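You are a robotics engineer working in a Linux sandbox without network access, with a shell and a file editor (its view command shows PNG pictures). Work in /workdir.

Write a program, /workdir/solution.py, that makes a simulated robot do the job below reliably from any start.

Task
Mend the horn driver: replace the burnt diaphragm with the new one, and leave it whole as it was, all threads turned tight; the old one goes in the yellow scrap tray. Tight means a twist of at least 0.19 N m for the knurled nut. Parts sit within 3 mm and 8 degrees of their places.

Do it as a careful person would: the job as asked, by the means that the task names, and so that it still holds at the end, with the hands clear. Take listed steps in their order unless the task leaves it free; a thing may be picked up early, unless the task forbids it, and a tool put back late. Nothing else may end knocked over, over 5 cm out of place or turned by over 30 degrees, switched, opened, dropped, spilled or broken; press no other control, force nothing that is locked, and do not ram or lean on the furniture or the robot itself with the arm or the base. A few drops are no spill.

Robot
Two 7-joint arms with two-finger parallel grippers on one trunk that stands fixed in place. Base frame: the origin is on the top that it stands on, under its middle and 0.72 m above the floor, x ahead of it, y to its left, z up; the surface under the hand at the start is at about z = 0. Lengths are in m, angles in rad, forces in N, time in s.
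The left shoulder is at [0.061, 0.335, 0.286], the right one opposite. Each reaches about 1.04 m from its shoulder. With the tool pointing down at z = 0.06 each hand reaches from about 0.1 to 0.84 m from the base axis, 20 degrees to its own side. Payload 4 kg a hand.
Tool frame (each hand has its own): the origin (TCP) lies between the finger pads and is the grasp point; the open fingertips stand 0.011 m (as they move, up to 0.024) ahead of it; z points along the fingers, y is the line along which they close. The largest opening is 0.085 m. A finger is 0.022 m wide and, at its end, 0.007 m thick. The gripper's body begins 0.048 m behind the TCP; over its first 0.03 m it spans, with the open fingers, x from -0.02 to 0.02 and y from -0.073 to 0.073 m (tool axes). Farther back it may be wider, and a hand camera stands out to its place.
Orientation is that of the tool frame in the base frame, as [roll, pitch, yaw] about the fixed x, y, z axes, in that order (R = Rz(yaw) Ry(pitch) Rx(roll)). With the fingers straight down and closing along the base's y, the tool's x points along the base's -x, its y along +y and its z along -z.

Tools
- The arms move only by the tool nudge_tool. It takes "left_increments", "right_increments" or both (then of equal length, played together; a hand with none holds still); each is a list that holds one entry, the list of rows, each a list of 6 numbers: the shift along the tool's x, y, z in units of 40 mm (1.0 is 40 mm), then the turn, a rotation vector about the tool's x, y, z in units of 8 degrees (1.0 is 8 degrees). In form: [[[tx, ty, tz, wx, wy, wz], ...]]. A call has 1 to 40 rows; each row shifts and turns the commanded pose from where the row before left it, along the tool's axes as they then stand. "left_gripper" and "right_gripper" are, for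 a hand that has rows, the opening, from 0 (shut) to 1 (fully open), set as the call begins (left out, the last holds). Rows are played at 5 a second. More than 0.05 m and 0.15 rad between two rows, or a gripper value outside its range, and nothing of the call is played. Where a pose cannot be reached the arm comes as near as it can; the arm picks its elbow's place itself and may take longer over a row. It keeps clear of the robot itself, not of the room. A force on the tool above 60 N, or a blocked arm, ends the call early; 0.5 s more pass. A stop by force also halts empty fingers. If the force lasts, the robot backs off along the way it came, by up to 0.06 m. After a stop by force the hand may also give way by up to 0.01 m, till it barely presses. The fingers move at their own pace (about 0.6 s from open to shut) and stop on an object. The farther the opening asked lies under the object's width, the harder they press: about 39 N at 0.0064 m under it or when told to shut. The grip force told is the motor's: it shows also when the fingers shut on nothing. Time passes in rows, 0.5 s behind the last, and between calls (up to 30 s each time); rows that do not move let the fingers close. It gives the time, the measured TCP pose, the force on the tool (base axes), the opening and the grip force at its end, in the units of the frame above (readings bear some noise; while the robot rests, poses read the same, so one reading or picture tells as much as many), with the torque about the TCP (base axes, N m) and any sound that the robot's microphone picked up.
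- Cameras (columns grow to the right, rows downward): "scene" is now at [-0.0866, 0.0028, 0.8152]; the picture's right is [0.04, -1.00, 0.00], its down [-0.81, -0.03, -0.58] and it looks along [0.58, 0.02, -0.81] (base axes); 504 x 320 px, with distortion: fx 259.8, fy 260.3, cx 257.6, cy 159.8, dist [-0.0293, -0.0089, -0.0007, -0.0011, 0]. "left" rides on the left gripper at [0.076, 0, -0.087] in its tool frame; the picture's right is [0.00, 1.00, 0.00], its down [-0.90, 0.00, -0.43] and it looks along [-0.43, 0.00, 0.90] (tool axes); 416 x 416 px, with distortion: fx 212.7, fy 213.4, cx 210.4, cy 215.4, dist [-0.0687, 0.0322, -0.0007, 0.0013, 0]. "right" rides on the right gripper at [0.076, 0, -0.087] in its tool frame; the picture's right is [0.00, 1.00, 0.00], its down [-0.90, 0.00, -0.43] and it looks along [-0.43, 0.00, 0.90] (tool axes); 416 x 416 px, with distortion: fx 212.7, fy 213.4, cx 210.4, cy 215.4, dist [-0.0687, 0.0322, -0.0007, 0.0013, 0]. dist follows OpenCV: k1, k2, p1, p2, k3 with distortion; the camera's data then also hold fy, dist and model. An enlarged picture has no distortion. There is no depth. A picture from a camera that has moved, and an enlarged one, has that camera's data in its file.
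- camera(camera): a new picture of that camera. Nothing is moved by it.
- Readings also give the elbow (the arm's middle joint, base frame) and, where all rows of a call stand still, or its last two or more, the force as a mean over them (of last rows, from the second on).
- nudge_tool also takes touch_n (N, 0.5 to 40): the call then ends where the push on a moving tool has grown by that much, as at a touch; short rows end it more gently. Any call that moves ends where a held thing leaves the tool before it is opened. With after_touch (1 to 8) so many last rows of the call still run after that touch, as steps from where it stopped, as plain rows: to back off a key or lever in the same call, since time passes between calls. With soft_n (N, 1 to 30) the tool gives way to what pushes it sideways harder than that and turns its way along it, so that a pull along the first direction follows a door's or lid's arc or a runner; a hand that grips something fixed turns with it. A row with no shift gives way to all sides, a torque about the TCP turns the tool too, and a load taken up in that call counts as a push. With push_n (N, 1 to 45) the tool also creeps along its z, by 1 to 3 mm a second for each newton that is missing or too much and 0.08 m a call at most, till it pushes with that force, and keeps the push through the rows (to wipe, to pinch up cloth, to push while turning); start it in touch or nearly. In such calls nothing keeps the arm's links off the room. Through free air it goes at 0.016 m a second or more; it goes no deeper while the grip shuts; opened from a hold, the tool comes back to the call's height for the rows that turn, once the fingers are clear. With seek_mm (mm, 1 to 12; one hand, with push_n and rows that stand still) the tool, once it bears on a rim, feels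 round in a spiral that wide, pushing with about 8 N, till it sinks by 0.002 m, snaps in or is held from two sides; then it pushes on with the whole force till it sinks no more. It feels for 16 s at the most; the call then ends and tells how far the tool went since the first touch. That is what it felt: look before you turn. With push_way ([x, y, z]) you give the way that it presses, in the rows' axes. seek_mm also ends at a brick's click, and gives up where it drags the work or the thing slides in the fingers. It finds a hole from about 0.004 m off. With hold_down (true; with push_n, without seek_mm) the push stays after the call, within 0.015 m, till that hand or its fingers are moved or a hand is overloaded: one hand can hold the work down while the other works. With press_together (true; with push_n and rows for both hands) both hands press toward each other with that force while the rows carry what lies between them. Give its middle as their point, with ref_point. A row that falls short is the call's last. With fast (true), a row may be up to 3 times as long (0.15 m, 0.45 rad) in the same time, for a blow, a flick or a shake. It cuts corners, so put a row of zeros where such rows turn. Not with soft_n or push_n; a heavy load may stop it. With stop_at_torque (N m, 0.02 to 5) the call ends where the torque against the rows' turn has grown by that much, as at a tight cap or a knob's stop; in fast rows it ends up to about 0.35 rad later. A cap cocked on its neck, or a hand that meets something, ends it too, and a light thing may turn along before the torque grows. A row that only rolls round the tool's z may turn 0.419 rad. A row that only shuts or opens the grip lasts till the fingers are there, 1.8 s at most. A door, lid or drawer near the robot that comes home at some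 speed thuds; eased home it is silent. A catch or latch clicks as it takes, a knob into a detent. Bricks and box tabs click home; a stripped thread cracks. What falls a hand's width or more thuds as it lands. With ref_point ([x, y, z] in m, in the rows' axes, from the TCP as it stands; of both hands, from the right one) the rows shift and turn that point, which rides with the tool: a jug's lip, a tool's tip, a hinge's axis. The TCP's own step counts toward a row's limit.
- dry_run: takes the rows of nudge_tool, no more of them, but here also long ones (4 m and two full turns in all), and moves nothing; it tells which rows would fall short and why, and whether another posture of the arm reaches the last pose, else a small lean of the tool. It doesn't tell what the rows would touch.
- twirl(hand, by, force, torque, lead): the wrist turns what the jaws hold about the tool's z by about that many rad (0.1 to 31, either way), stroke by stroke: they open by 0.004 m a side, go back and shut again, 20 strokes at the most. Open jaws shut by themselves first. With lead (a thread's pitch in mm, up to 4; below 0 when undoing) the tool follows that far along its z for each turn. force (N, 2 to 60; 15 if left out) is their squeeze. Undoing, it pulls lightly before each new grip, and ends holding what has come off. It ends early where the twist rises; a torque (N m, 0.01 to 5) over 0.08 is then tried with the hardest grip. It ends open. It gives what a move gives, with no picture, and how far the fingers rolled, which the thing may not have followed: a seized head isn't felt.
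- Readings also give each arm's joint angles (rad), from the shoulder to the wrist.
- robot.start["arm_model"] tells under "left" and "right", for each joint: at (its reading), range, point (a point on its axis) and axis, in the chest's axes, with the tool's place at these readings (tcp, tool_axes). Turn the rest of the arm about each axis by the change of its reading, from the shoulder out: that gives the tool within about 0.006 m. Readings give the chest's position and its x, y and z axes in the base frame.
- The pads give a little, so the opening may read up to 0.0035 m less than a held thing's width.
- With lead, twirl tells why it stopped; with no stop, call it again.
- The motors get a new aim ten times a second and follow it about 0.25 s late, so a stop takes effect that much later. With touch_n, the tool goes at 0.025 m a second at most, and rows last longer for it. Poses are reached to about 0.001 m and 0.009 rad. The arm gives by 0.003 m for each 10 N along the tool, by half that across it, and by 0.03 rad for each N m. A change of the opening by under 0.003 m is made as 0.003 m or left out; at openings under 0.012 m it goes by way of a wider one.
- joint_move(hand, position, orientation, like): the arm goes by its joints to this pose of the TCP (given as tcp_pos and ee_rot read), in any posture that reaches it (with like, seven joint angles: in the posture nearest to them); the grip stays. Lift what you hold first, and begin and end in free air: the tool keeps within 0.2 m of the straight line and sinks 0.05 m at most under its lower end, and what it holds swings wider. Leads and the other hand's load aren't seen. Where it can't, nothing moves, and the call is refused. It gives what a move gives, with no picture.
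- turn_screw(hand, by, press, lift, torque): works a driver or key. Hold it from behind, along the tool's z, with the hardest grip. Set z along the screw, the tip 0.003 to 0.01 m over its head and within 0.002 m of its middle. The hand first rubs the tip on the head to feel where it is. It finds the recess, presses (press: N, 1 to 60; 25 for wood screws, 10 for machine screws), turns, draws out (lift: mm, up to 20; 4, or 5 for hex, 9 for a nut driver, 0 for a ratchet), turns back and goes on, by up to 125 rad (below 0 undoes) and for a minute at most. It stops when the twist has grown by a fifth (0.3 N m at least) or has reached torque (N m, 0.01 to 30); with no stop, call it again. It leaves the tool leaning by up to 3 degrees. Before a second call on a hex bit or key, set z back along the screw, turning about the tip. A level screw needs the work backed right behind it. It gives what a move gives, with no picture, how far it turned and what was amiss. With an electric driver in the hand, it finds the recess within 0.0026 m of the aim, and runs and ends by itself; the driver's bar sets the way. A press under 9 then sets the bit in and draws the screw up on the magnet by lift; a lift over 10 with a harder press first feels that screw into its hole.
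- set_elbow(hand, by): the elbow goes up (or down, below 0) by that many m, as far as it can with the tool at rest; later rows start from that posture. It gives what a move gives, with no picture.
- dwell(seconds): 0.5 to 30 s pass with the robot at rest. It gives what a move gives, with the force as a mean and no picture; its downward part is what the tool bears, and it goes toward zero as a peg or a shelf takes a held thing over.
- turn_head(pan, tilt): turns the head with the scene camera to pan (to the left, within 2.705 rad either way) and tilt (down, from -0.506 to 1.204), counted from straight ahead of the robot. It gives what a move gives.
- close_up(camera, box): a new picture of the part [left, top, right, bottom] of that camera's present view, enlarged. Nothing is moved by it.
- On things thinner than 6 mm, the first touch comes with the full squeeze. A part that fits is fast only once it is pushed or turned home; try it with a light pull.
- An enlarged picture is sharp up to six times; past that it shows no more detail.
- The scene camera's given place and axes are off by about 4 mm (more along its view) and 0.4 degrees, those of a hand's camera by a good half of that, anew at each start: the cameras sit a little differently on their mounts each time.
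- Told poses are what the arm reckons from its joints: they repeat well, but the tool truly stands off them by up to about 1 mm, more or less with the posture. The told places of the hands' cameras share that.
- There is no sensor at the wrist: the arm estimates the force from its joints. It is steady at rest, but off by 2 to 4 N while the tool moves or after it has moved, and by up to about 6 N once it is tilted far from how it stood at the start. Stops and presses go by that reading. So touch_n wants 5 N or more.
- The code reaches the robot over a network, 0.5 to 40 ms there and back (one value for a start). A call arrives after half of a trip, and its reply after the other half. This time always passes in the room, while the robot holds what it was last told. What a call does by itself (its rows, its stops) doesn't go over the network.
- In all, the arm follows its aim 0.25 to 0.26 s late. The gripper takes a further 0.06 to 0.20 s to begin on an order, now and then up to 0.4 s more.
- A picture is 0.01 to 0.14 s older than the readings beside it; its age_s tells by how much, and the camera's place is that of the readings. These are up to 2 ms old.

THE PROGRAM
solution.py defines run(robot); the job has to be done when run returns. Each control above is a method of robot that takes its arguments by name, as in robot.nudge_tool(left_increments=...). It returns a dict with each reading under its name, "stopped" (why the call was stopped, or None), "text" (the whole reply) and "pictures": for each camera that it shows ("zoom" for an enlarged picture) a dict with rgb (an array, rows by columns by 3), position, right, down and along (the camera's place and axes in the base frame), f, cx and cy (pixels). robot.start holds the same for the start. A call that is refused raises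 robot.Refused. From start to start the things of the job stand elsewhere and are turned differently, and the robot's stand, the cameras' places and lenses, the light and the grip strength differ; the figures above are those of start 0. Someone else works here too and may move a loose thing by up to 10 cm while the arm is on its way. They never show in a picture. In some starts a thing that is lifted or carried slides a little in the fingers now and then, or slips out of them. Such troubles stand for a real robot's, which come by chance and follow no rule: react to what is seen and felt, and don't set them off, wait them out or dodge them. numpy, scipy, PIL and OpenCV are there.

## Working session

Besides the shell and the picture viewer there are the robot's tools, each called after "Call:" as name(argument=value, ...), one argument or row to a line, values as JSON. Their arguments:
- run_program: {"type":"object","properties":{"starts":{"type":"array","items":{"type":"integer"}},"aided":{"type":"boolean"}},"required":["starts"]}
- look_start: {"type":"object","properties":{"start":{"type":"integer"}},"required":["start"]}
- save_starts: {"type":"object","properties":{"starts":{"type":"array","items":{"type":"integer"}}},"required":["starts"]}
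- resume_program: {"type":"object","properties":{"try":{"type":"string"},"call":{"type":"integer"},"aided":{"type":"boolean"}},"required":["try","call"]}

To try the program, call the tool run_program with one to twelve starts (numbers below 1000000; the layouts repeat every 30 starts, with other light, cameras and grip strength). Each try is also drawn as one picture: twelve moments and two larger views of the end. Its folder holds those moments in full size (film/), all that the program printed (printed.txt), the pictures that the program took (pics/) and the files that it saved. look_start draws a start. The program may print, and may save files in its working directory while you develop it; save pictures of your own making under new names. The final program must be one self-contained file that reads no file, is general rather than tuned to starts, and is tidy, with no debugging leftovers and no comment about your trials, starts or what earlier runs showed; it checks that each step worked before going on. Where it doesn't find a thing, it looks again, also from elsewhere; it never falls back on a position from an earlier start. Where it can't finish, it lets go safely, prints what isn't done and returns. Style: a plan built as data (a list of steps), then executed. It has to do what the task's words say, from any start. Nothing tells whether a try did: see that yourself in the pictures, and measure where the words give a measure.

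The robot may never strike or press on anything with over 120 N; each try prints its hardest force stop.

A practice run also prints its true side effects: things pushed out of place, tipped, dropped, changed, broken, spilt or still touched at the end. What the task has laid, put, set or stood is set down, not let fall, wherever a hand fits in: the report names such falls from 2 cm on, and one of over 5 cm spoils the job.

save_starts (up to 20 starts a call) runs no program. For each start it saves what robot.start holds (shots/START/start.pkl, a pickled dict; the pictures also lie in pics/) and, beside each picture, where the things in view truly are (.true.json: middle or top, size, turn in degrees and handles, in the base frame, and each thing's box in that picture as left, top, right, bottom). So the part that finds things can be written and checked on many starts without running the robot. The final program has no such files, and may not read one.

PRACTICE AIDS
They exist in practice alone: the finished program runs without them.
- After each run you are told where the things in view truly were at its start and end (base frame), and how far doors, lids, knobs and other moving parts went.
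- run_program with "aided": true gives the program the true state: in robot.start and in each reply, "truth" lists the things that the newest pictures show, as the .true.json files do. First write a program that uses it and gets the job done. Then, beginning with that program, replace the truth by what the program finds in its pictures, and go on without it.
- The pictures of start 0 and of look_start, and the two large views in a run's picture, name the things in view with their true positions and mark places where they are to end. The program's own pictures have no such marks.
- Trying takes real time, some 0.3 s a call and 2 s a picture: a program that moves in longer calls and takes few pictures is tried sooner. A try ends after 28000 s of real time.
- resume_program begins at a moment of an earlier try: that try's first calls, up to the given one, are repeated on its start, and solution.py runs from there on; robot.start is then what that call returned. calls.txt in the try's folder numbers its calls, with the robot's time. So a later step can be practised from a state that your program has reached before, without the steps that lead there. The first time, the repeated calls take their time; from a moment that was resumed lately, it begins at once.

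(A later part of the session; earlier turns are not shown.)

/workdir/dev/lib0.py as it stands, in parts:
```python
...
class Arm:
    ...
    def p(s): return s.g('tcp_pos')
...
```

View /workdir/pics/a.png

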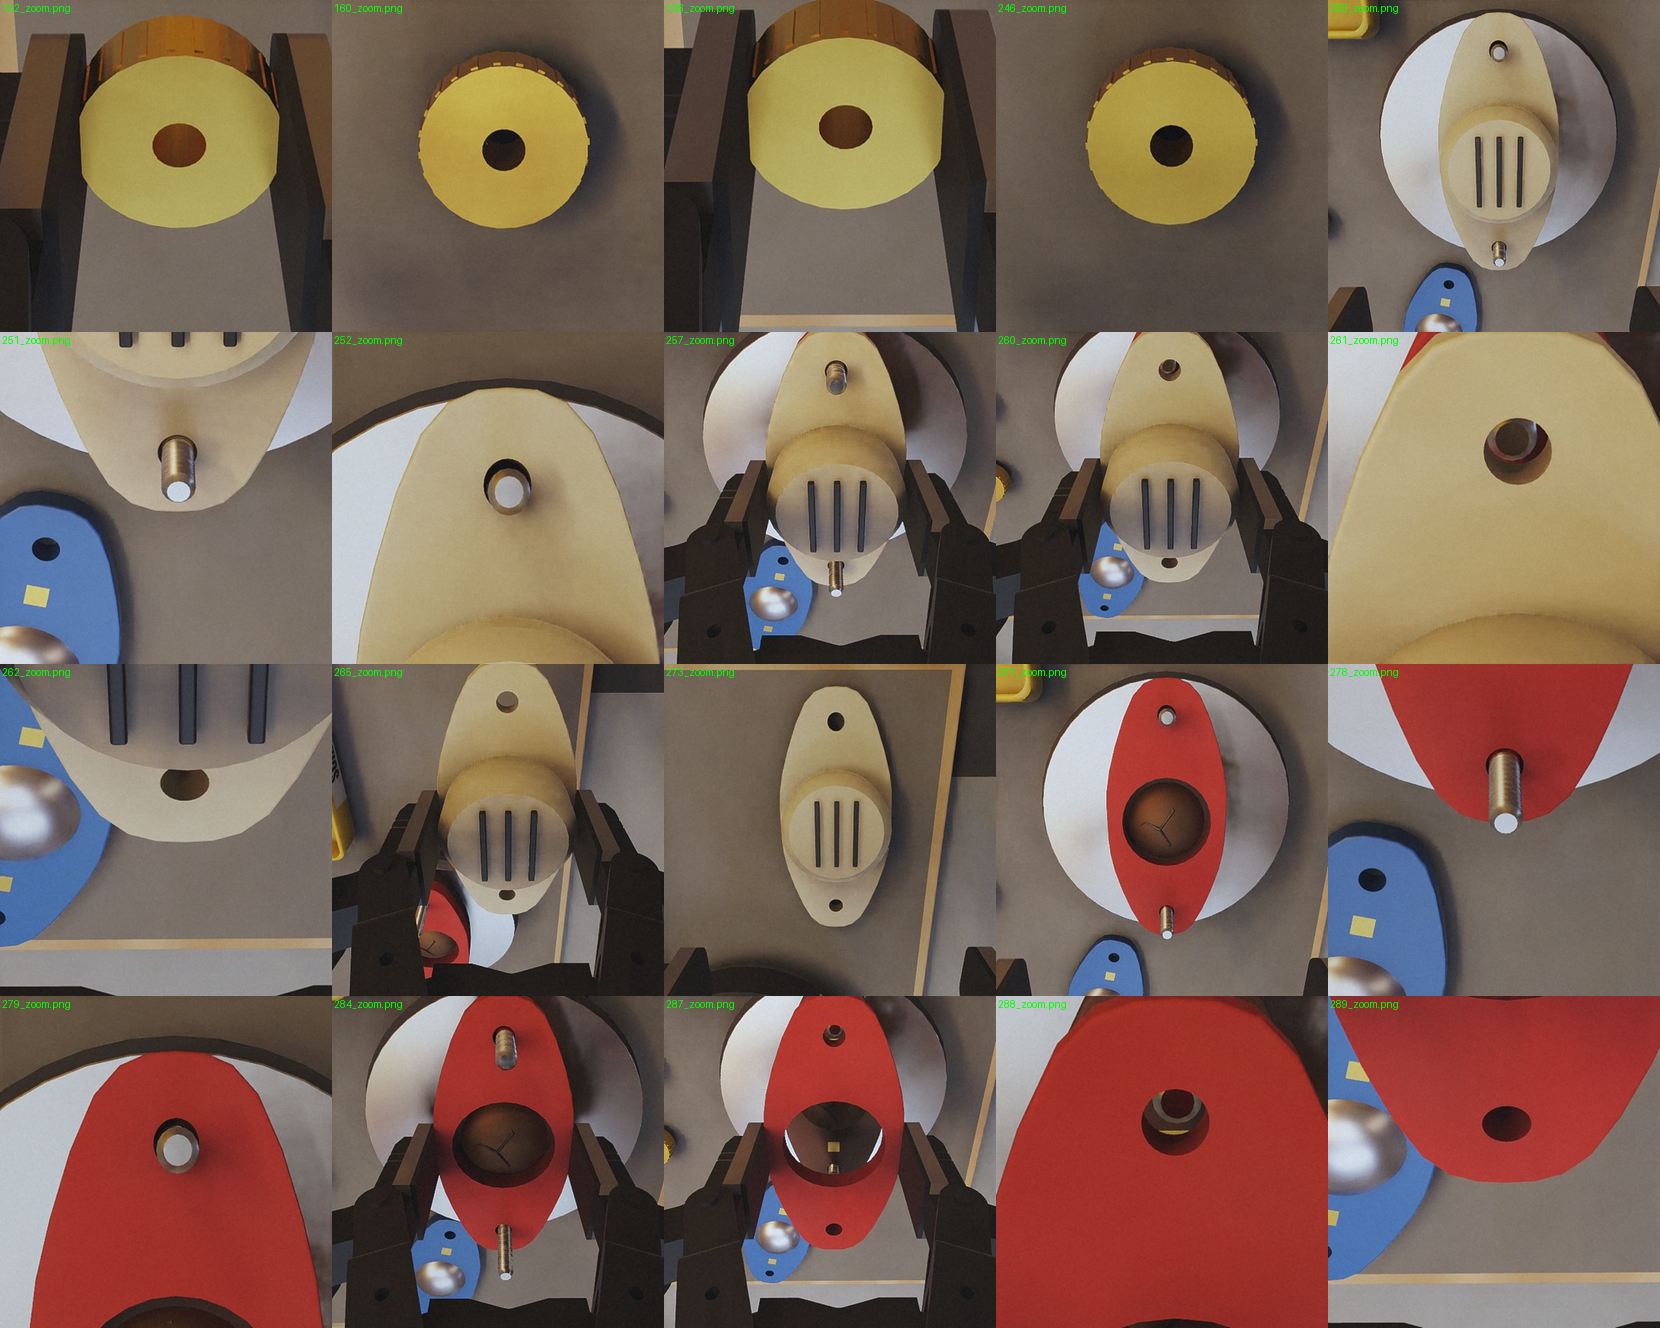

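View /workdir/pics/b.png

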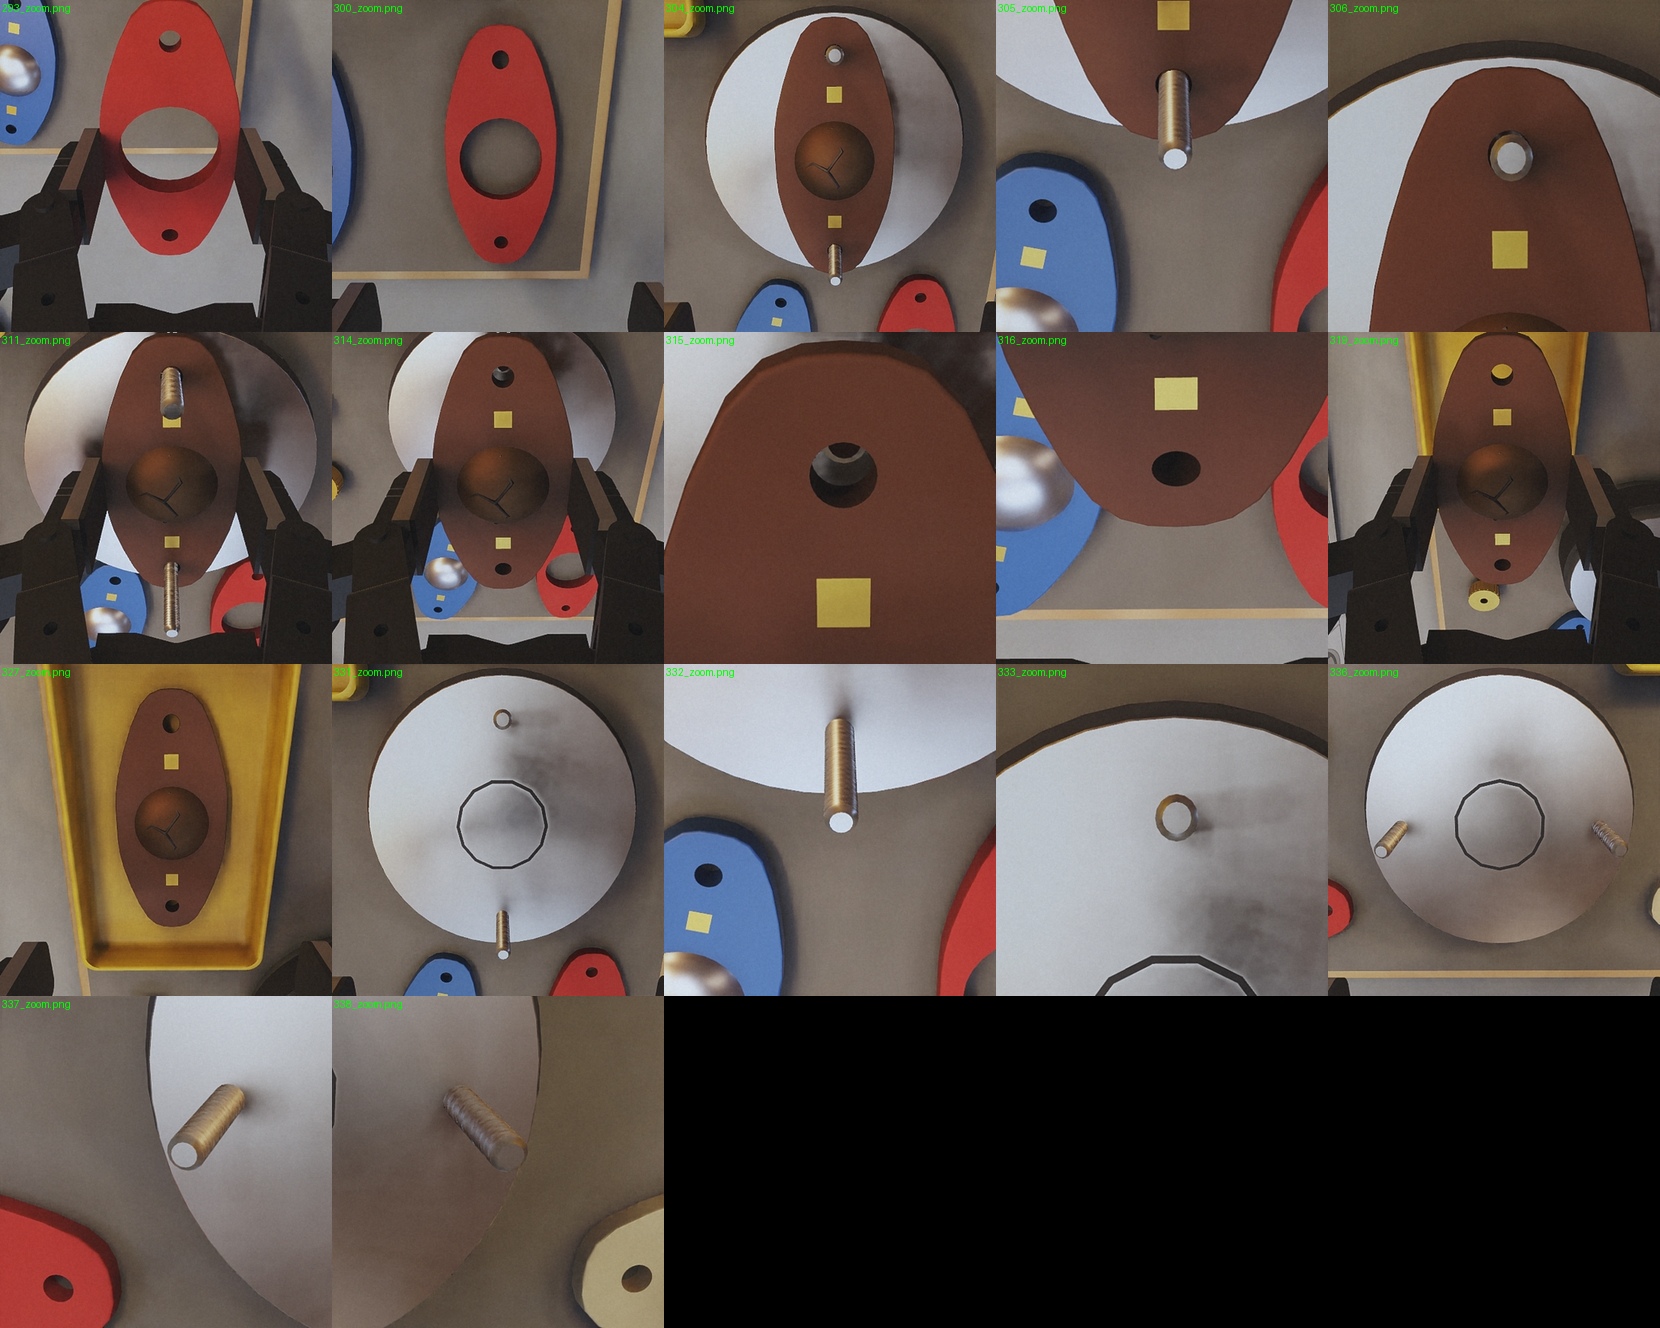

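```bash
cd /workdir; cat > dev/v0.py <<'E'
import json,numpy as np,cv2
from PIL import Image
np.set_printoptions(precision=4,suppress=True,linewidth=200)
def load(f):
    d=json.load(open(f[:-4]+'.json'))
    d={k:(np.array(v) if isinstance(v,list) else v) for k,v in d.items()}
    d['rgb']=np.array(Image.open(f).convert('RGB'));return d
def proj(p,P):
    d=P-p['position']
    z=d@p['along']
    return p['cx']+p['f']*(d@p['right'])/z,p['cy']+p['f']*(d@p['down'])/z
def ortho(p,c,hx,hy,res):
    X,Y=np.meshgrid(np.arange(-hx,hx,res),np.arange(-hy,hy,res))
    u,v=proj(p,np.stack([X+c[0],Y+c[1],0*X+c[2]],-1))
    return cv2.remap(p['rgb'],u.astype('f4'),v.astype('f4'),cv2.INTER_CUBIC)
E
cat runs/007_start0/pics/300_zoom.json; echo; cat runs/007_start0/pics/299_right.json; echo
cat > dev/t1.py <<'E'
from v0 import *
R='../runs/007_start0/pics/'
ims=[]
for f,c in [('300',(0.376,-0.124,0.020)),('273',(0.657,-0.121,0.039)),('327',(0.641,0.037,0.024)),('331',(0.515,-0.07,0.052))]:
    im=ortho(load(R+f+'_zoom.png'),c,0.07,0.035,0.0001)
    if f=='300':
        m=((im[...,0].astype(int)-im[...,1])>75).astype('u1')
        cs,_=cv2.findContours(m,cv2.RETR_LIST,cv2.CHAIN_APPROX_NONE)
        cs=sorted(cs,key=cv2.contourArea)[::-1][:4]
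        for k in cs: print(cv2.fitEllipse(k))
        (cx,cy),_,_=cv2.fitEllipse(cs[1])
        q=(cv2.approxPolyDP(cs[0],1.6,True)[:,0]-[cx,cy])/10
        print(np.c_[q,np.hypot(q[:,0]/56,q[:,1]/26)].round(2).tolist())
    im[::100]//=2;im[:,::100]//=2
    ims.append(im)
Image.fromarray(np.vstack([np.hstack(ims[:2]),np.hstack(ims[2:])])).resize((1680,840),Image.LANCZOS).save('../pics/a.png')
E
cd dev; python3 t1.py
```

```text
{"position": [0.4211, -0.1261, 0.1867], "right": [-0.0017, -1.0, -0.0012], "down": [-0.9034, 0.001, 0.4289], "along": [-0.4289, 0.0018, -0.9034], "f": 456.9, "cx": 211.6, "cy": 292.1, "age_s": 0.036}
{"position": [0.4211, -0.126, 0.1866], "right": [-0.0018, -1.0, -0.0013], "down": [-0.9034, 0.0011, 0.4287], "along": [-0.4287, 0.0019, -0.9034], "f": 212.7, "cx": 210.4, "cy": 215.4, "fy": 213.4, "dist": [-0.0687, 0.0322, -0.0007, 0.0013, 0], "model": "radial", "age_s": 0.039}
((733.5889282226562, 334.6614685058594), (502.12078857421875, 1096.50244140625), 90.0061264038086)
((731.7439575195312, 334.7669372558594), (380.22821044921875, 383.46435546875), 58.81924819946289)
((309.2717590332031, 333.9559631347656), (76.46105194091797, 77.81652069091797), 81.5008316040039)
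((1152.9619140625, 334.2553405761719), (73.13970947265625, 73.45719909667969), 11.046796798706055)
[[-54.27, -0.78, 0.97], [-53.97, 3.92, 0.98], [-52.87, 7.52, 0.99], [-52.27, 8.52, 0.99], [-48.57, 12.42, 0.99], [-40.47, 16.62, 0.96], [-30.17, 20.52, 0.96], [-21.67, 23.12, 0.97], [-13.27, 24.72, 0.98], [-0.17, 25.22, 0.97], [7.13, 25.12, 0.97], [13.93, 24.62, 0.98], [21.63, 23.22, 0.97], [31.43, 20.22, 0.96], [41.13, 16.52, 0.97], [48.63, 12.62, 0.99], [52.63, 8.62, 1.0], [54.23, 4.52, 0.98], [54.63, 0.12, 0.98], [54.33, -4.28, 0.98], [52.63, -8.68, 1.0], [48.83, -12.58, 1.0], [43.93, -15.18, 0.98], [39.43, -17.28, 0.97], [30.83, -20.48, 0.96], [22.13, -23.08, 0.97], [13.93, -24.68, 0.98], [4.73, -25.18, 0.97], [-7.37, -25.08, 0.97], [-13.87, -24.68, 0.98], [-21.57, -23.18, 0.97], [-30.17, -20.58, 0.96], [-40.67, -16.58, 0.97], [-48.47, -12.48, 0.99], [-52.27, -8.68, 0.99], [-53.77, -4.88, 0.98], [-53.97, -1.78, 0.97]]
```

View /workdir/pics/a.png

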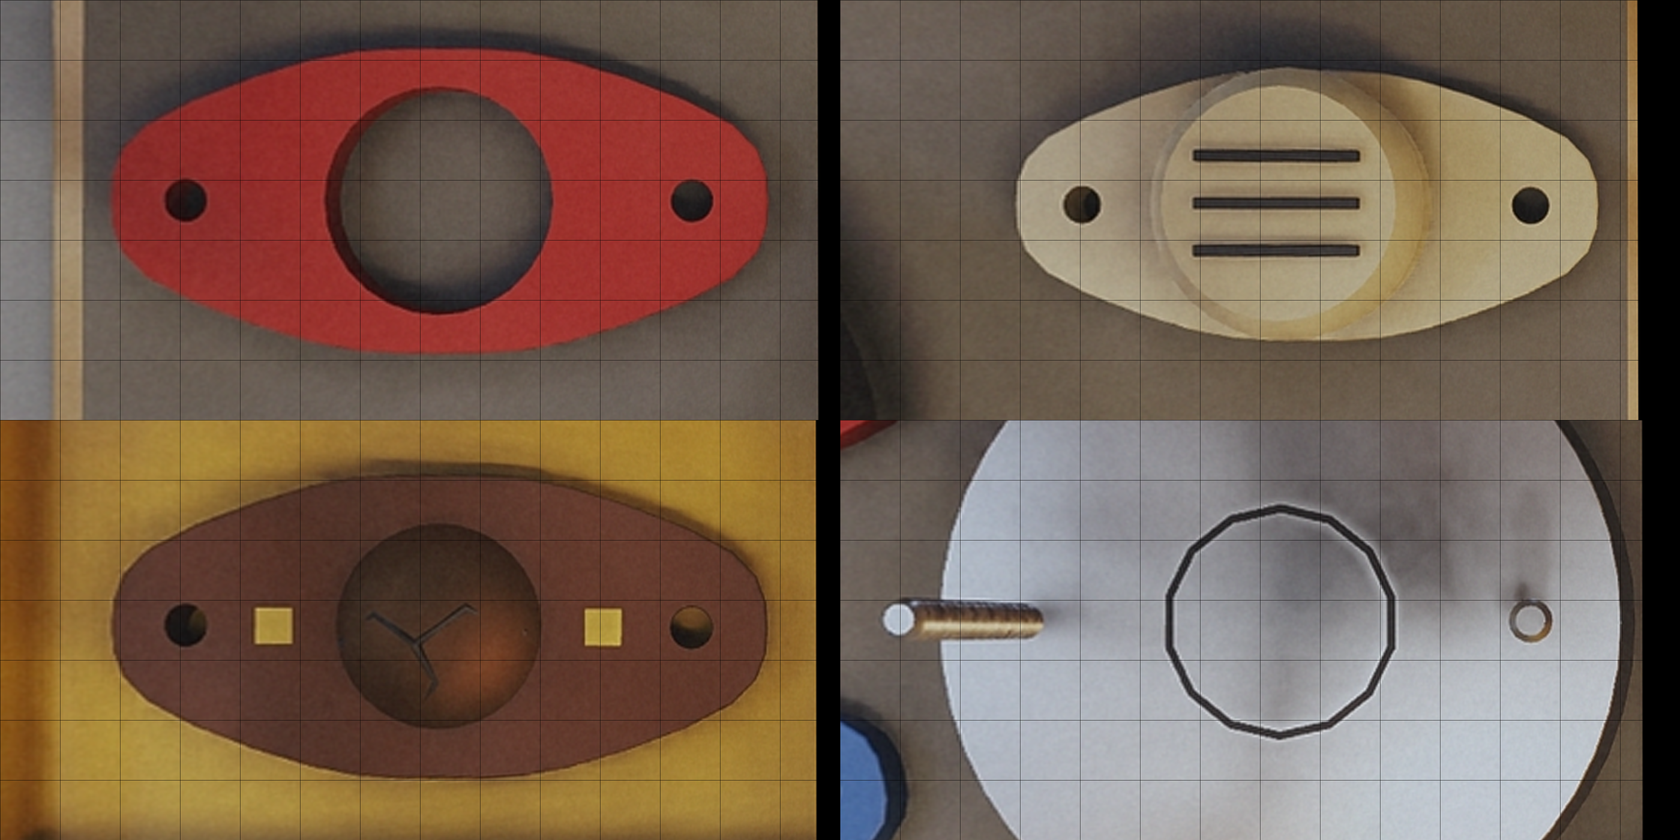

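```bash
cd /workdir/dev; cat > vis.py <<'E'
import cv2
import numpy as np
from scipy.ndimage import gaussian_filter1d
from scipy.spatial.transform import Rotation

MM = 1e-3
UP = np.array([0.0, 0.0, 1.0])

def turn(vector):
    return Rotation.from_rotvec(vector).as_matrix()

def yawed(angle):
    return turn(UP * angle)

class Pose:
    def __init__(self, at, axes):
        self.at, self.axes = np.array(at, float), np.array(axes, float)
    def __call__(self, points):
        return np.asarray(points) @ self.axes.T + self.at
    def __matmul__(self, other):
        return Pose(self(other.at), self.axes @ other.axes)
    def inverse(self):
        return Pose(-self.at @ self.axes, self.axes.T)
    def nudged(self, change):
        return Pose(self.at + change[:3], turn(change[3:6]) @ self.axes)
    @property
    def yaw(self):
        return np.arctan2(self.axes[1, 0], self.axes[0, 0])
    @property
    def tilt(self):
        return np.arccos(min(1.0, abs(self.axes[2, 2])))
    def __repr__(s):
        return '(%.2f %.2f %.2f yaw %.2f tilt %.2f %.2f)'%(*(s.at*1000),np.degrees(s.yaw),*np.degrees(s.axes[:2,2]))

class View:
    def __init__(self, picture, mount):
        self.rgb = np.asarray(picture["rgb"], np.float32)
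        axes = np.column_stack([picture[k] for k in ("right", "down", "along")])
        self.told = Pose(picture["position"], Rotation.from_matrix(axes).as_matrix())
        self.focal = np.array([picture["f"], picture.get("fy", picture["f"])])
        self.middle = np.array([picture["cx"], picture["cy"]])
        self.dist = picture.get("dist")
        self.remount(mount)
    def remount(self, mount):
        self.pose = self.told @ Pose(mount[:3], turn(mount[3:]))
    def project(self, points):
        local = (np.asarray(points) - self.pose.at) @ self.pose.axes
        flat = local[..., :2] / np.maximum(local[..., 2:], 1e-3)
        if self.dist is not None:
            k1, k2, p1, p2, k3 = self.dist
            x, y = np.moveaxis(np.clip(flat, -1.5, 1.5), -1, 0)
            r2 = x * x + y * y
            radial = 1 + r2 * (k1 + r2 * (k2 + r2 * k3))
            flat = np.stack([x * radial + 2 * p1 * x * y + p2 * (r2 + 2 * x * x),
                             y * radial + 2 * p2 * x * y + p1 * (r2 + 2 * y * y)], -1)
        return flat * self.focal + self.middle
    def inside(self, pixels):
        return np.all((pixels >= 1) & (pixels <= np.array(self.rgb.shape[1::-1]) - 2), axis=-1)
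    def colours(self, pixels):
        return cv2.remap(self.rgb, pixels.astype(np.float32), None, cv2.INTER_LINEAR, borderMode=cv2.BORDER_REPLICATE)

def ring(radius, at=(0, 0, 0), count=32, hole=False):
    angle = np.arange(count) * 2 * np.pi / count
    way = np.column_stack([np.cos(angle), np.sin(angle), np.zeros(count)])
    return np.hstack([way * radius + at, -way if hole else way])

def polygon(corners, z=0.0, spacing=2 * MM, hole=False):
    rows = []
    for a, b in zip(corners, np.roll(corners, -1, 0)):
        length = np.linalg.norm(b - a)
        count = max(1, round(length / spacing))
        way = np.array([b[1] - a[1], a[0] - b[0], 0]) / length
        rows += [np.r_[a + (b - a) * (i + 0.5) / count, z, -way if hole else way] for i in range(count)]
    return np.array(rows)

def oblong(x, y, half_x, half_y, **how):
    return polygon(np.array([[1, 1], [-1, 1], [-1, -1], [1, -1]]) * [half_x, half_y] + [x, y], **how)

class Edges:
    """The picture's edges nearest to the contour points of a shape."""
    def __init__(self, view, pose, contour, reach):
        points, ways = pose(contour[:, :3]), contour[:, 3:] @ pose.axes.T
        pixels = view.project(points)
        along = view.project(points + np.cross(pose.axes[:, 2], ways) * MM) - pixels
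        along /= np.linalg.norm(along, axis=1, keepdims=True) + 1e-9
        normal = along[:, ::-1] * [1, -1]
        outward = np.sum((view.project(points + ways * MM) - pixels) * normal, 1)
        normal *= np.sign(outward)[:, None]
        self.scale = float(np.median(np.abs(outward))) / MM
        span = max(reach * self.scale, 2.0)
        steps = np.arange(-span - 2, span + 2.01, 0.5)
        line = pixels[:, None] + normal[:, None] * steps[None, :, None]
        profile = sum(view.colours(line + along[:, None] * side) for side in (-1.5, -0.5, 0.5, 1.5)) / 4
        slope = np.linalg.norm(gaussian_filter1d(profile, 1.6, axis=1, order=1), axis=2) * 2
        inner = slope[:, 1:-1] * (np.abs(steps[1:-1]) <= span)
        peaks = (inner >= slope[:, :-2]) & (inner > slope[:, 2:])
        peaks &= inner > np.maximum(0.3 * inner.max(1, keepdims=True), 4.0)
        first = peaks.argmax(1) + 1
        a, b, c = (slope[np.arange(len(first)), first + k] for k in (-1, 0, 1))
        offset = steps[first] + 0.25 * (a - c) / np.minimum(a - 2 * b + c, -1e-6)
        self.shown = view.inside(pixels)
        self.found = peaks.any(1) & self.shown
        self.view, self.points, self.normal, self.span = view, contour[:, :3], normal, span
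        self.pixels = pixels + normal * np.where(self.found, offset, 0)[:, None]
    def misses(self, pose):
        return np.sum((self.view.project(pose(self.points)) - self.pixels) * self.normal, 1)[self.found]

def solve(misses, spread, width, start=None, rounds=4):
    x = np.zeros(len(spread)) if start is None else np.array(start)
    spread = np.asarray(spread)
    for _ in range(rounds):
        r = misses(x)
        slopes = np.column_stack([(misses(x + 1e-5 * e) - r) / 1e-5 for e in np.eye(len(x))])
        weight = 1 / (1 + (r / width) ** 2) ** 2
        normal = slopes.T @ (slopes * weight[:, None]) + np.diag(spread ** -2.0)
        x = x - np.linalg.solve(normal, slopes.T @ (weight * r) + x / spread ** 2)
    return x

def fit(views, contour, guess, spread, reaches):
    change = np.zeros(6)
    for reach in reaches:
        edges = [Edges(view, guess.nudged(change), contour, reach * MM) for view in views]
        width = np.concatenate([np.full(e.found.sum(), 0.6 * e.span) for e in edges])
        change = solve(lambda x: np.concatenate([e.misses(guess.nudged(x)) for e in edges]), spread, width, change)
    pose = guess.nudged(change)
    good = sum(np.sum(np.abs(e.misses(pose)) < max(0.8, 0.2 * MM * e.scale)) for e in edges)
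    return pose, good / max(sum(e.shown.sum() for e in edges), 0.3 * len(contour))
E
cat > t2.py <<'E'
from v0 import load,Image
from vis import *
R='../runs/004_start0/pics/'
S=[('008',0),('009',1),('016',0),('017',1),('024',0),('025',1),('031',0),('032',1)]
NUT=np.vstack([ring(12.75*MM,count=48),ring(3.35*MM,count=48,hole=True)])
obs=[]
for f,k in S:
    v=View(load(R+f+'_zoom.png'),np.zeros(6))
    g=Pose([0.472+0.086*k,-0.07,0.09],np.eye(3))
    p,q=fit([v],NUT[:48],g,[.005,.005,.003,1e-4,1e-4,1e-4],[4,2,1])
    p,q=fit([v],NUT,p,[.005,.005,.003,1e-4,1e-4,1e-4],[1,.5,.3])
    print(f,p,q)
    obs.append((Edges(v,p,NUT,0.3*MM),k))
def ms(x,split=False):
    out=[]
    for e,k in obs:
        e.view.remount(x[:6])
        P=Pose([0.515+x[6],-0.07+x[7],0.09],yawed(x[8]))([(-0.043,0,0),(0.043,0,0)][k])
        e.points=NUT[:,:3]+NUT[:,3:]*np.repeat(x[9:11],48)[:,None]
        out.append(e.misses(Pose(P,np.eye(3))))
    return out if split else np.concatenate(out)
sp=[.003]*3+[.005]*3+[.01,.01,.1,.001,.001]
x=solve(ms,sp,50);x=solve(ms,sp,3,x)
print(x*1000,[np.median(np.abs(r)).round(2) for r in ms(x,True)])
np.save('mount0.npy',x[:6])
for (e,k) in obs:
    g=Pose([0.472+0.086*k,-0.07,0.09],np.eye(3))
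    print(fit([e.view],NUT[48:],g,[.005,.005,1e-6,1e-4,1e-4,1e-4],[2,1,.5,.3]),fit([e.view],NUT[:48],g,[.005,.005,1e-6,1e-4,1e-4,1e-4],[2,1,.5,.3]))
E
python3 t2.py
```

```text
008 (470.14 -68.36 89.54 yaw 0.00 tilt 0.00 0.00) 0.7916666666666666
009 (554.75 -68.44 88.97 yaw -0.00 tilt 0.00 0.00) 0.9583333333333334
016 (474.12 -67.06 89.55 yaw 0.00 tilt -0.00 -0.00) 0.96875
017 (558.84 -67.15 89.06 yaw -0.00 tilt 0.00 -0.00) 0.8958333333333334
024 (475.65 -71.41 89.61 yaw -0.00 tilt -0.00 -0.00) 1.0
025 (560.14 -71.46 89.79 yaw -0.00 tilt 0.00 -0.00) 0.8333333333333334
031 (475.57 -71.40 88.60 yaw -0.00 tilt -0.00 -0.00) 1.0
032 (560.08 -71.45 88.72 yaw 0.00 tilt -0.00 -0.00) 0.8333333333333334
[-2.0965  3.1766 -2.18   -0.5225  4.4336 -4.0141  0.0691  0.1105  5.0228  0.2622  0.0243] [np.float64(0.75), np.float64(0.18), np.float64(0.81), np.float64(0.25), np.float64(0.43), np.float64(0.73), np.float64(0.28), np.float64(0.21)]
((472.17 -70.07 90.00 yaw 0.00 tilt 0.00 0.00), np.float64(1.0)) ((471.70 -70.08 90.00 yaw -0.00 tilt 0.00 -0.00), np.float64(0.3958333333333333))
((558.04 -69.68 90.00 yaw 0.00 tilt 0.00 0.00), np.float64(1.0)) ((557.96 -69.92 90.00 yaw -0.00 tilt -0.00 0.00), np.float64(0.5208333333333334))
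((471.92 -70.10 90.00 yaw 0.00 tilt -0.00 -0.00), np.float64(1.0)) ((472.20 -70.04 90.00 yaw -0.00 tilt -0.00 0.00), np.float64(0.4375))
((558.07 -69.63 90.00 yaw 0.00 tilt 0.00 -0.00), np.float64(1.0)) ((558.05 -69.91 90.00 yaw -0.00 tilt -0.00 -0.00), np.float64(0.4791666666666667))
((472.00 -70.18 90.00 yaw 0.00 tilt -0.00 -0.00), np.float64(1.0)) ((472.29 -70.31 90.00 yaw -0.00 tilt 0.00 0.00), np.float64(0.4166666666666667))
((558.11 -69.77 90.00 yaw 0.00 tilt -0.00 -0.00), np.float64(1.0)) ((558.38 -69.96 90.00 yaw 0.00 tilt 0.00 0.00), np.float64(0.2916666666666667))
((472.12 -70.10 90.00 yaw 0.00 tilt -0.00 -0.00), np.float64(1.0)) ((472.39 -70.21 90.00 yaw 0.00 tilt 0.00 0.00), np.float64(0.4375))
((558.07 -69.67 90.00 yaw 0.00 tilt -0.00 -0.00), np.float64(1.0)) ((558.27 -69.89 90.00 yaw 0.00 tilt 0.00 0.00), np.float64(0.3333333333333333))
```

```bash
cd /workdir/dev; cat > t3.py <<'E'
from v0 import load,Image
from vis import *
R='../runs/004_start0/pics/'
S=[('008',0),('009',1),('016',0),('017',1),('024',0),('025',1),('031',0),('032',1)]
B=ring(3.325*MM,count=48,hole=True)
m=np.load('mount0.npy');obs=[]
for f,k in S:
    v=View(load(R+f+'_zoom.png'),m)
    g=Pose([0.472+0.086*k,-0.07,0.09],np.eye(3))
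    p,q=fit([v],B,g,[.005,.005,.003,1e-4,1e-4,1e-4],[1,.5,.3])
    obs.append((Edges(v,p,B,0.3*MM),k))
def ms(x,split=False):
    out=[]
    for e,k in obs:
        e.view.remount(x[:6])
        out.append(e.misses(Pose([0.472+0.086*k+x[6+2*k],-0.07+x[7+2*k],0.09],np.eye(3))))
    return out if split else np.concatenate(out)
sp=[.003]*3+[.005]*3+[.01]*4
x=solve(ms,sp,50);x=solve(ms,sp,3,x)
print(x*1000,[np.median(np.abs(r)).round(2) for r in ms(x,True)])
m=x[:6];np.save('mount0.npy',m)
FLAT=[.005,.005,1e-6,1e-6,1e-6,1e-6]
TIP=ring(2.05*MM)
for (e,k) in obs:
    g=Pose([0.472+0.086*k,-0.07,0.089],np.eye(3))
    p,q=fit([e.view],TIP,g,FLAT,[.7,.5,.3]);E=Edges(e.view,p,TIP,.3*MM);print(p,q,-np.median(E.misses(p))/E.scale*1000)
R='../runs/007_start0/pics/'
for f,k in [('251',0),('252',1),('278',0),('279',1),('305',0),('306',1),('332',0),('333',1),('337',0),('338',1)]+[(f,k) for f in ('250','277','304','331','257','284','311') for k in (0,1)]:
    v=View(load(R+f+'_zoom.png'),m)
    g=Pose([0.472+0.086*k,-0.07,0.089],np.eye(3))
    print(f,*fit([v],TIP,g,FLAT,[.7,.5,.3]))
Q=np.array([(55.6,0),(55.3,4.6),(53.6,8.9),(49.6,12.9),(41.6,17.0),(31.3,21.0),(22.2,23.7),(14.1,25.3),(7.3,25.8),(0,25.9)])*MM
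def outline(Q):
    h=np.vstack([Q,(Q*[-1,1])[-2:0:-1]]);return np.vstack([h,-h])
def plate(Q): return np.vstack([polygon(outline(Q)),ring(3.55*MM,(.043,0,0),hole=True),ring(3.55*MM,(-.043,0,0),hole=True)])
P=plate(Q);pts=[]
for f,c in [('300',(0.376,-0.124,0.020)),('273',(0.657,-0.121,0.02)),('327',(0.641,0.037,0.024)),('260',(.517,-.071,.101)),('287',(.517,-.07,.102)),('314',(.515,-.07,.103)),('293',(.376,-.125,.111)),('265',(.656,-.121,.110)),('319',(.64,.037,.110)),('250',(.516,-.07,.076)),('277',(.516,-.07,.068)),('304',(.515,-.07,.06))]:
    v=View(load(R+f+'_zoom.png'),m)
    p,q=fit([v],P,Pose(c,np.eye(3)),[.005]*3+[.05]*3,[2,1,.5,.3]);
    E=Edges(v,p,P,.8*MM);r=np.full(len(P),np.nan);r[E.found]=-E.misses(p)/E.scale*1000
    print(f,p,q,np.nanmedian(r[:-64]),np.nanmedian(r[-64:-32]),np.nanmedian(r[-32:]))
    pts.append(np.c_[abs(P[:-64,:2])*1000,r[:-64]])
pts=np.vstack(pts)
for x in np.unique(pts[:,1].round(2)):
    s=pts[abs(pts[:,1]-x)<.006];print(s[0,:2].round(1),np.nanmedian(s[:,2]).round(2),end='; ')
E
python3 t3.py
```

```text
[-1.9968  3.1848 -2.5407 -0.7755  3.4143 -1.9113 -0.037  -0.002   0.1794  0.2138] [np.float64(0.68), np.float64(0.22), np.float64(0.76), np.float64(0.3), np.float64(0.4), np.float64(0.53), np.float64(0.09), np.float64(0.21)]
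(472.07 -69.97 89.00 yaw 0.00 tilt 0.00 0.00) 1.0 -0.025892130733742306
(558.19 -69.79 89.00 yaw 0.00 tilt 0.00 -0.00) 1.0 -0.05206967718298761
(471.79 -70.02 89.00 yaw 0.00 tilt -0.00 -0.00) 1.0 -0.03142077005769779
(558.19 -69.76 89.00 yaw 0.00 tilt 0.00 -0.00) 1.0 -0.04715159415888669
(471.85 -70.08 89.00 yaw 0.00 tilt -0.00 -0.00) 1.0 -0.012307947466421687
(558.22 -69.86 89.00 yaw 0.00 tilt -0.00 -0.00) 1.0 -0.02877087428706577
(471.89 -69.99 89.00 yaw 0.00 tilt -0.00 -0.00) 1.0 -0.012565489238161963
(558.18 -69.76 89.00 yaw 0.00 tilt -0.00 -0.00) 1.0 -0.03764995942110182
251 (472.10 -70.28 89.00 yaw 0.00 tilt -0.00 -0.00) 1.0
252 (558.31 -69.79 89.00 yaw 0.00 tilt -0.00 -0.00) 1.0
278 (472.17 -70.30 89.00 yaw 0.00 tilt -0.00 -0.00) 1.0
279 (558.42 -69.87 89.00 yaw 0.00 tilt -0.00 -0.00) 1.0
305 (472.15 -70.13 89.00 yaw 0.00 tilt -0.00 -0.00) 1.0
306 (558.46 -69.68 89.00 yaw 0.00 tilt -0.00 -0.00) 1.0
332 (472.27 -70.36 89.00 yaw 0.00 tilt -0.00 -0.00) 1.0
333 (558.52 -69.86 89.00 yaw 0.00 tilt -0.00 -0.00) 1.0
337 (472.26 -70.34 89.00 yaw 0.00 tilt -0.00 -0.00) 1.0
338 (558.50 -69.79 89.00 yaw 0.00 tilt 0.00 -0.00) 0.75
250 (472.28 -70.25 89.00 yaw 0.00 tilt -0.00 0.00) 1.0
250 (558.49 -69.79 89.00 yaw 0.00 tilt 0.00 -0.00) 1.0
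277 (472.33 -70.26 89.00 yaw 0.00 tilt -0.00 -0.00) 1.0
277 (558.52 -69.80 89.00 yaw 0.00 tilt -0.00 -0.00) 1.0
304 (472.36 -69.96 89.00 yaw 0.00 tilt -0.00 -0.00) 1.0
304 (558.65 -69.45 89.00 yaw 0.00 tilt -0.00 -0.00) 1.0
331 (472.37 -70.30 89.00 yaw 0.00 tilt -0.00 -0.00) 1.0
331 (558.56 -69.83 89.00 yaw 0.00 tilt -0.00 -0.00) 1.0
257 (472.15 -70.40 89.00 yaw 0.00 tilt -0.00 -0.00) 1.0
257 (558.59 -69.93 89.00 yaw 0.00 tilt -0.00 -0.00) 0.875
284 (471.88 -70.52 89.00 yaw 0.00 tilt -0.00 -0.00) 1.0
284 (558.32 -70.10 89.00 yaw -0.00 tilt -0.00 0.00) 0.5625
311 (471.34 -70.27 89.00 yaw 0.00 tilt -0.00 -0.00) 1.0
311 (557.76 -69.74 89.00 yaw -0.00 tilt 0.00 0.00) 0.75
300 (376.44 -124.12 20.92 yaw 0.22 tilt -0.28 -0.59) 1.0 0.002902036763704838 -0.0063030631044687264 -0.0049089048862389
273 (657.34 -120.58 21.14 yaw 0.30 tilt -0.58 -0.30) 0.9897959183673469 -0.0010580970848758351 0.058760822636349824 0.0028848330123966465
327 (641.27 37.97 24.29 yaw 0.66 tilt 0.18 -0.11) 0.8826530612244898 -0.00045831876849212376 -0.03508732633792301 -0.021812988612294474
260 (517.47 -70.69 101.88 yaw 0.27 tilt -0.23 -0.38) 0.7736842105263158 -0.020978609033996773 -0.0440019548736434 0.0013467773413943804
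287 (516.92 -69.55 103.05 yaw 0.26 tilt -0.34 -0.23) 0.84375 -0.027220650990403578 -0.03460265701056782 -0.00710151667492947
314 (515.63 -69.89 103.65 yaw 0.49 tilt -0.33 -0.10) 0.8214285714285714 -0.017004857829919673 -0.07617130849445836 -0.02318270271918152
293 (376.40 -124.08 111.49 yaw 0.28 tilt 0.05 -0.34) 0.8112244897959183 -0.03691352786292388 -0.055305249144643506 0.005092505148294154
265 (656.91 -121.23 110.64 yaw 0.30 tilt -0.39 -0.18) 0.7894736842105263 -0.032221234752622445 -0.036497153209584826 3.0699908293803694e-05
319 (640.93 37.13 111.12 yaw 0.42 tilt -0.55 0.23) 0.8112244897959183 -0.021160017216536754 -0.07046785127890032 -0.019478696201194894
250 (516.57 -69.82 77.02 yaw 0.41 tilt -0.27 0.03) 0.8571428571428571 0.011503502775555546 0.09874466377445938 -0.12134925676370995
277 (516.64 -70.00 68.60 yaw 0.31 tilt 0.05 -0.22) 0.9132653061224489 0.017244800780855142 0.11860195917803457 -0.08879318281934029
304 (516.07 -69.59 60.48 yaw 0.44 tilt 0.74 -0.98) 0.7448979591836735 0.01556777667756397 0.15652306105707187 0.22510543792334364
[55.5  1.2] 0.04; [55.4  3.4] 0.04; [54.9  5.7] 0.0; [54.   7.8] 0.07; [52.9  9.6] -0.0; [51.6 10.9] 0.02; [50.3 12.2] 0.02; [48.6 13.4] 0.01; [46.6 14.4] 0.04; [44.6 15.5] 0.05; [42.6 16.5] 0.07; [40.7 17.3] 0.05; [39. 18.] 0.03; [37.3 18.7] 0.02; [35.6 19.3] -0.0; [33.9 20. ] -0.02; [32.2 20.7] -0.03; [30.4 21.3] -0.05; [28.6 21.8] -0.05; [26.8 22.4] -0.03; [24.9 22.9] -0.02; [23.1 23.4] -0.0; [21.2 23.9] 0.01; [19.2 24.3] -0.0; [17.1 24.7] -0.02; [15.1 25.1] -0.04; [13.  25.4] -0.06; [10.7 25.6] -0.07; [ 8.4 25.7] -0.1; [ 6.4 25.8] -0.1; [ 4.6 25.8] -0.1; [ 2.7 25.9] -0.09; [ 0.9 25.9] -0.1; 
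```

```bash
cd /workdir/dev; cat > t4.py <<'E'
import pickle,json
from vis import *
np.set_printoptions(precision=2,suppress=True,linewidth=200)
out={}
for s in range(30):
    d=pickle.load(open(f'../shots/{s}/start.pkl','rb'))
    T={t['name']:t for c in ('scene','left','right') for t in json.load(open(f'../shots/{s}/pics/000_{c}.true.json'))['things']}
    D=Pose(T['driver magnet']['centre'][:2]+[0],yawed(np.radians(T['driver magnet']['yaw'])))
    B=Pose(T['diaphragm']['centre'],yawed(np.radians(T['diaphragm']['yaw'])))
    pts={'mat':D([[0.1,-0.07,0.012],[0.0,0.09,0.012],[0.13,0,.012]]),'tray':D([[0.125,0.108,0.016],[0.1,0.108,0.016]]),'nut':D([[0.043,0.008,0.09],[-0.043,0.008,0.09],[0.043,-0.008,0.09],[-0.043,-0.008,0.09]]),'cover':D([[0,0.014,0.094],[0,-0.014,0.094]]),'blue':B([[0.025,0.012,0],[-0.025,-0.012,0]])}
    for c in ('scene','left','right'):
        v=View(d['pictures'][c],np.zeros(6))
        for k,P in pts.items():
            px=v.project(P);ok=v.inside(px)&((px[:,1]<235)|(c=='scene'))
            for col in v.colours(px[None])[0][ok]:
                col=col+4
                out.setdefault((k,c=='scene'),[]).append([np.log(col[0]/col[1]),np.log(col[1]/col[2]),col.mean()])
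for k,v in sorted(out.items()):
    print(k,len(v),*np.percentile(v,[2,10,50,90,98],axis=0).T)
from PIL import Image
ims=[pickle.load(open(f'../shots/{s}/start.pkl','rb'))['pictures']['right']['rgb'][:300] for s in (1,2,3,5,6,7,8,9,10,12,14,16)]
Image.fromarray(np.vstack([np.hstack(ims[i:i+4]) for i in range(0,12,4)])).save('../pics/a.png')
E
python3 t4.py
```

```text
('blue', False) 98 [-0.47 -0.41 -0.28 -0.07  0.01] [-0.49 -0.47 -0.38 -0.24 -0.12] [105.04 112.9  131.4  161.23 195.68]
('blue', True) 60 [-0.42 -0.38 -0.24 -0.12 -0.05] [-0.49 -0.47 -0.39 -0.28 -0.2 ] [ 94.96 104.67 120.33 139.7  151.35]
('cover', False) 90 [0.01 0.03 0.08 0.13 0.15] [0.08 0.1  0.16 0.23 0.27] [128.17 163.8  187.72 206.16 234.4 ]
('cover', True) 60 [0.04 0.07 0.11 0.17 0.19] [0.11 0.15 0.2  0.26 0.31] [115.42 143.09 177.39 197.77 202.61]
('mat', False) 76 [-0.    0.07  0.14  0.19  0.22] [-0.07  0.06  0.11  0.18  0.26] [ 81.86 104.88 125.69 152.46 182.95]
('mat', True) 90 [0.05 0.11 0.17 0.26 0.35] [0.   0.07 0.13 0.26 0.44] [ 88.17  94.66 116.03 130.61 140.23]
('nut', False) 143 [0.01 0.06 0.29 0.41 0.48] [0.1  0.41 0.78 0.97 1.02] [ 83.89  97.01 133.11 202.64 231.94]
('nut', True) 120 [0.01 0.19 0.3  0.43 0.5 ] [0.15 0.29 0.6  0.8  0.88] [ 74.26  87.95 120.41 165.75 214.95]
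('tray', False) 34 [0.05 0.12 0.16 0.22 0.24] [0.5  0.76 1.12 1.24 1.3 ] [115.13 135.63 150.85 192.77 203.8 ]
('tray', True) 60 [0.08 0.15 0.19 0.25 0.28] [0.9  1.1  1.2  1.28 1.33] [117.17 132.33 145.31 158.76 174.48]
```

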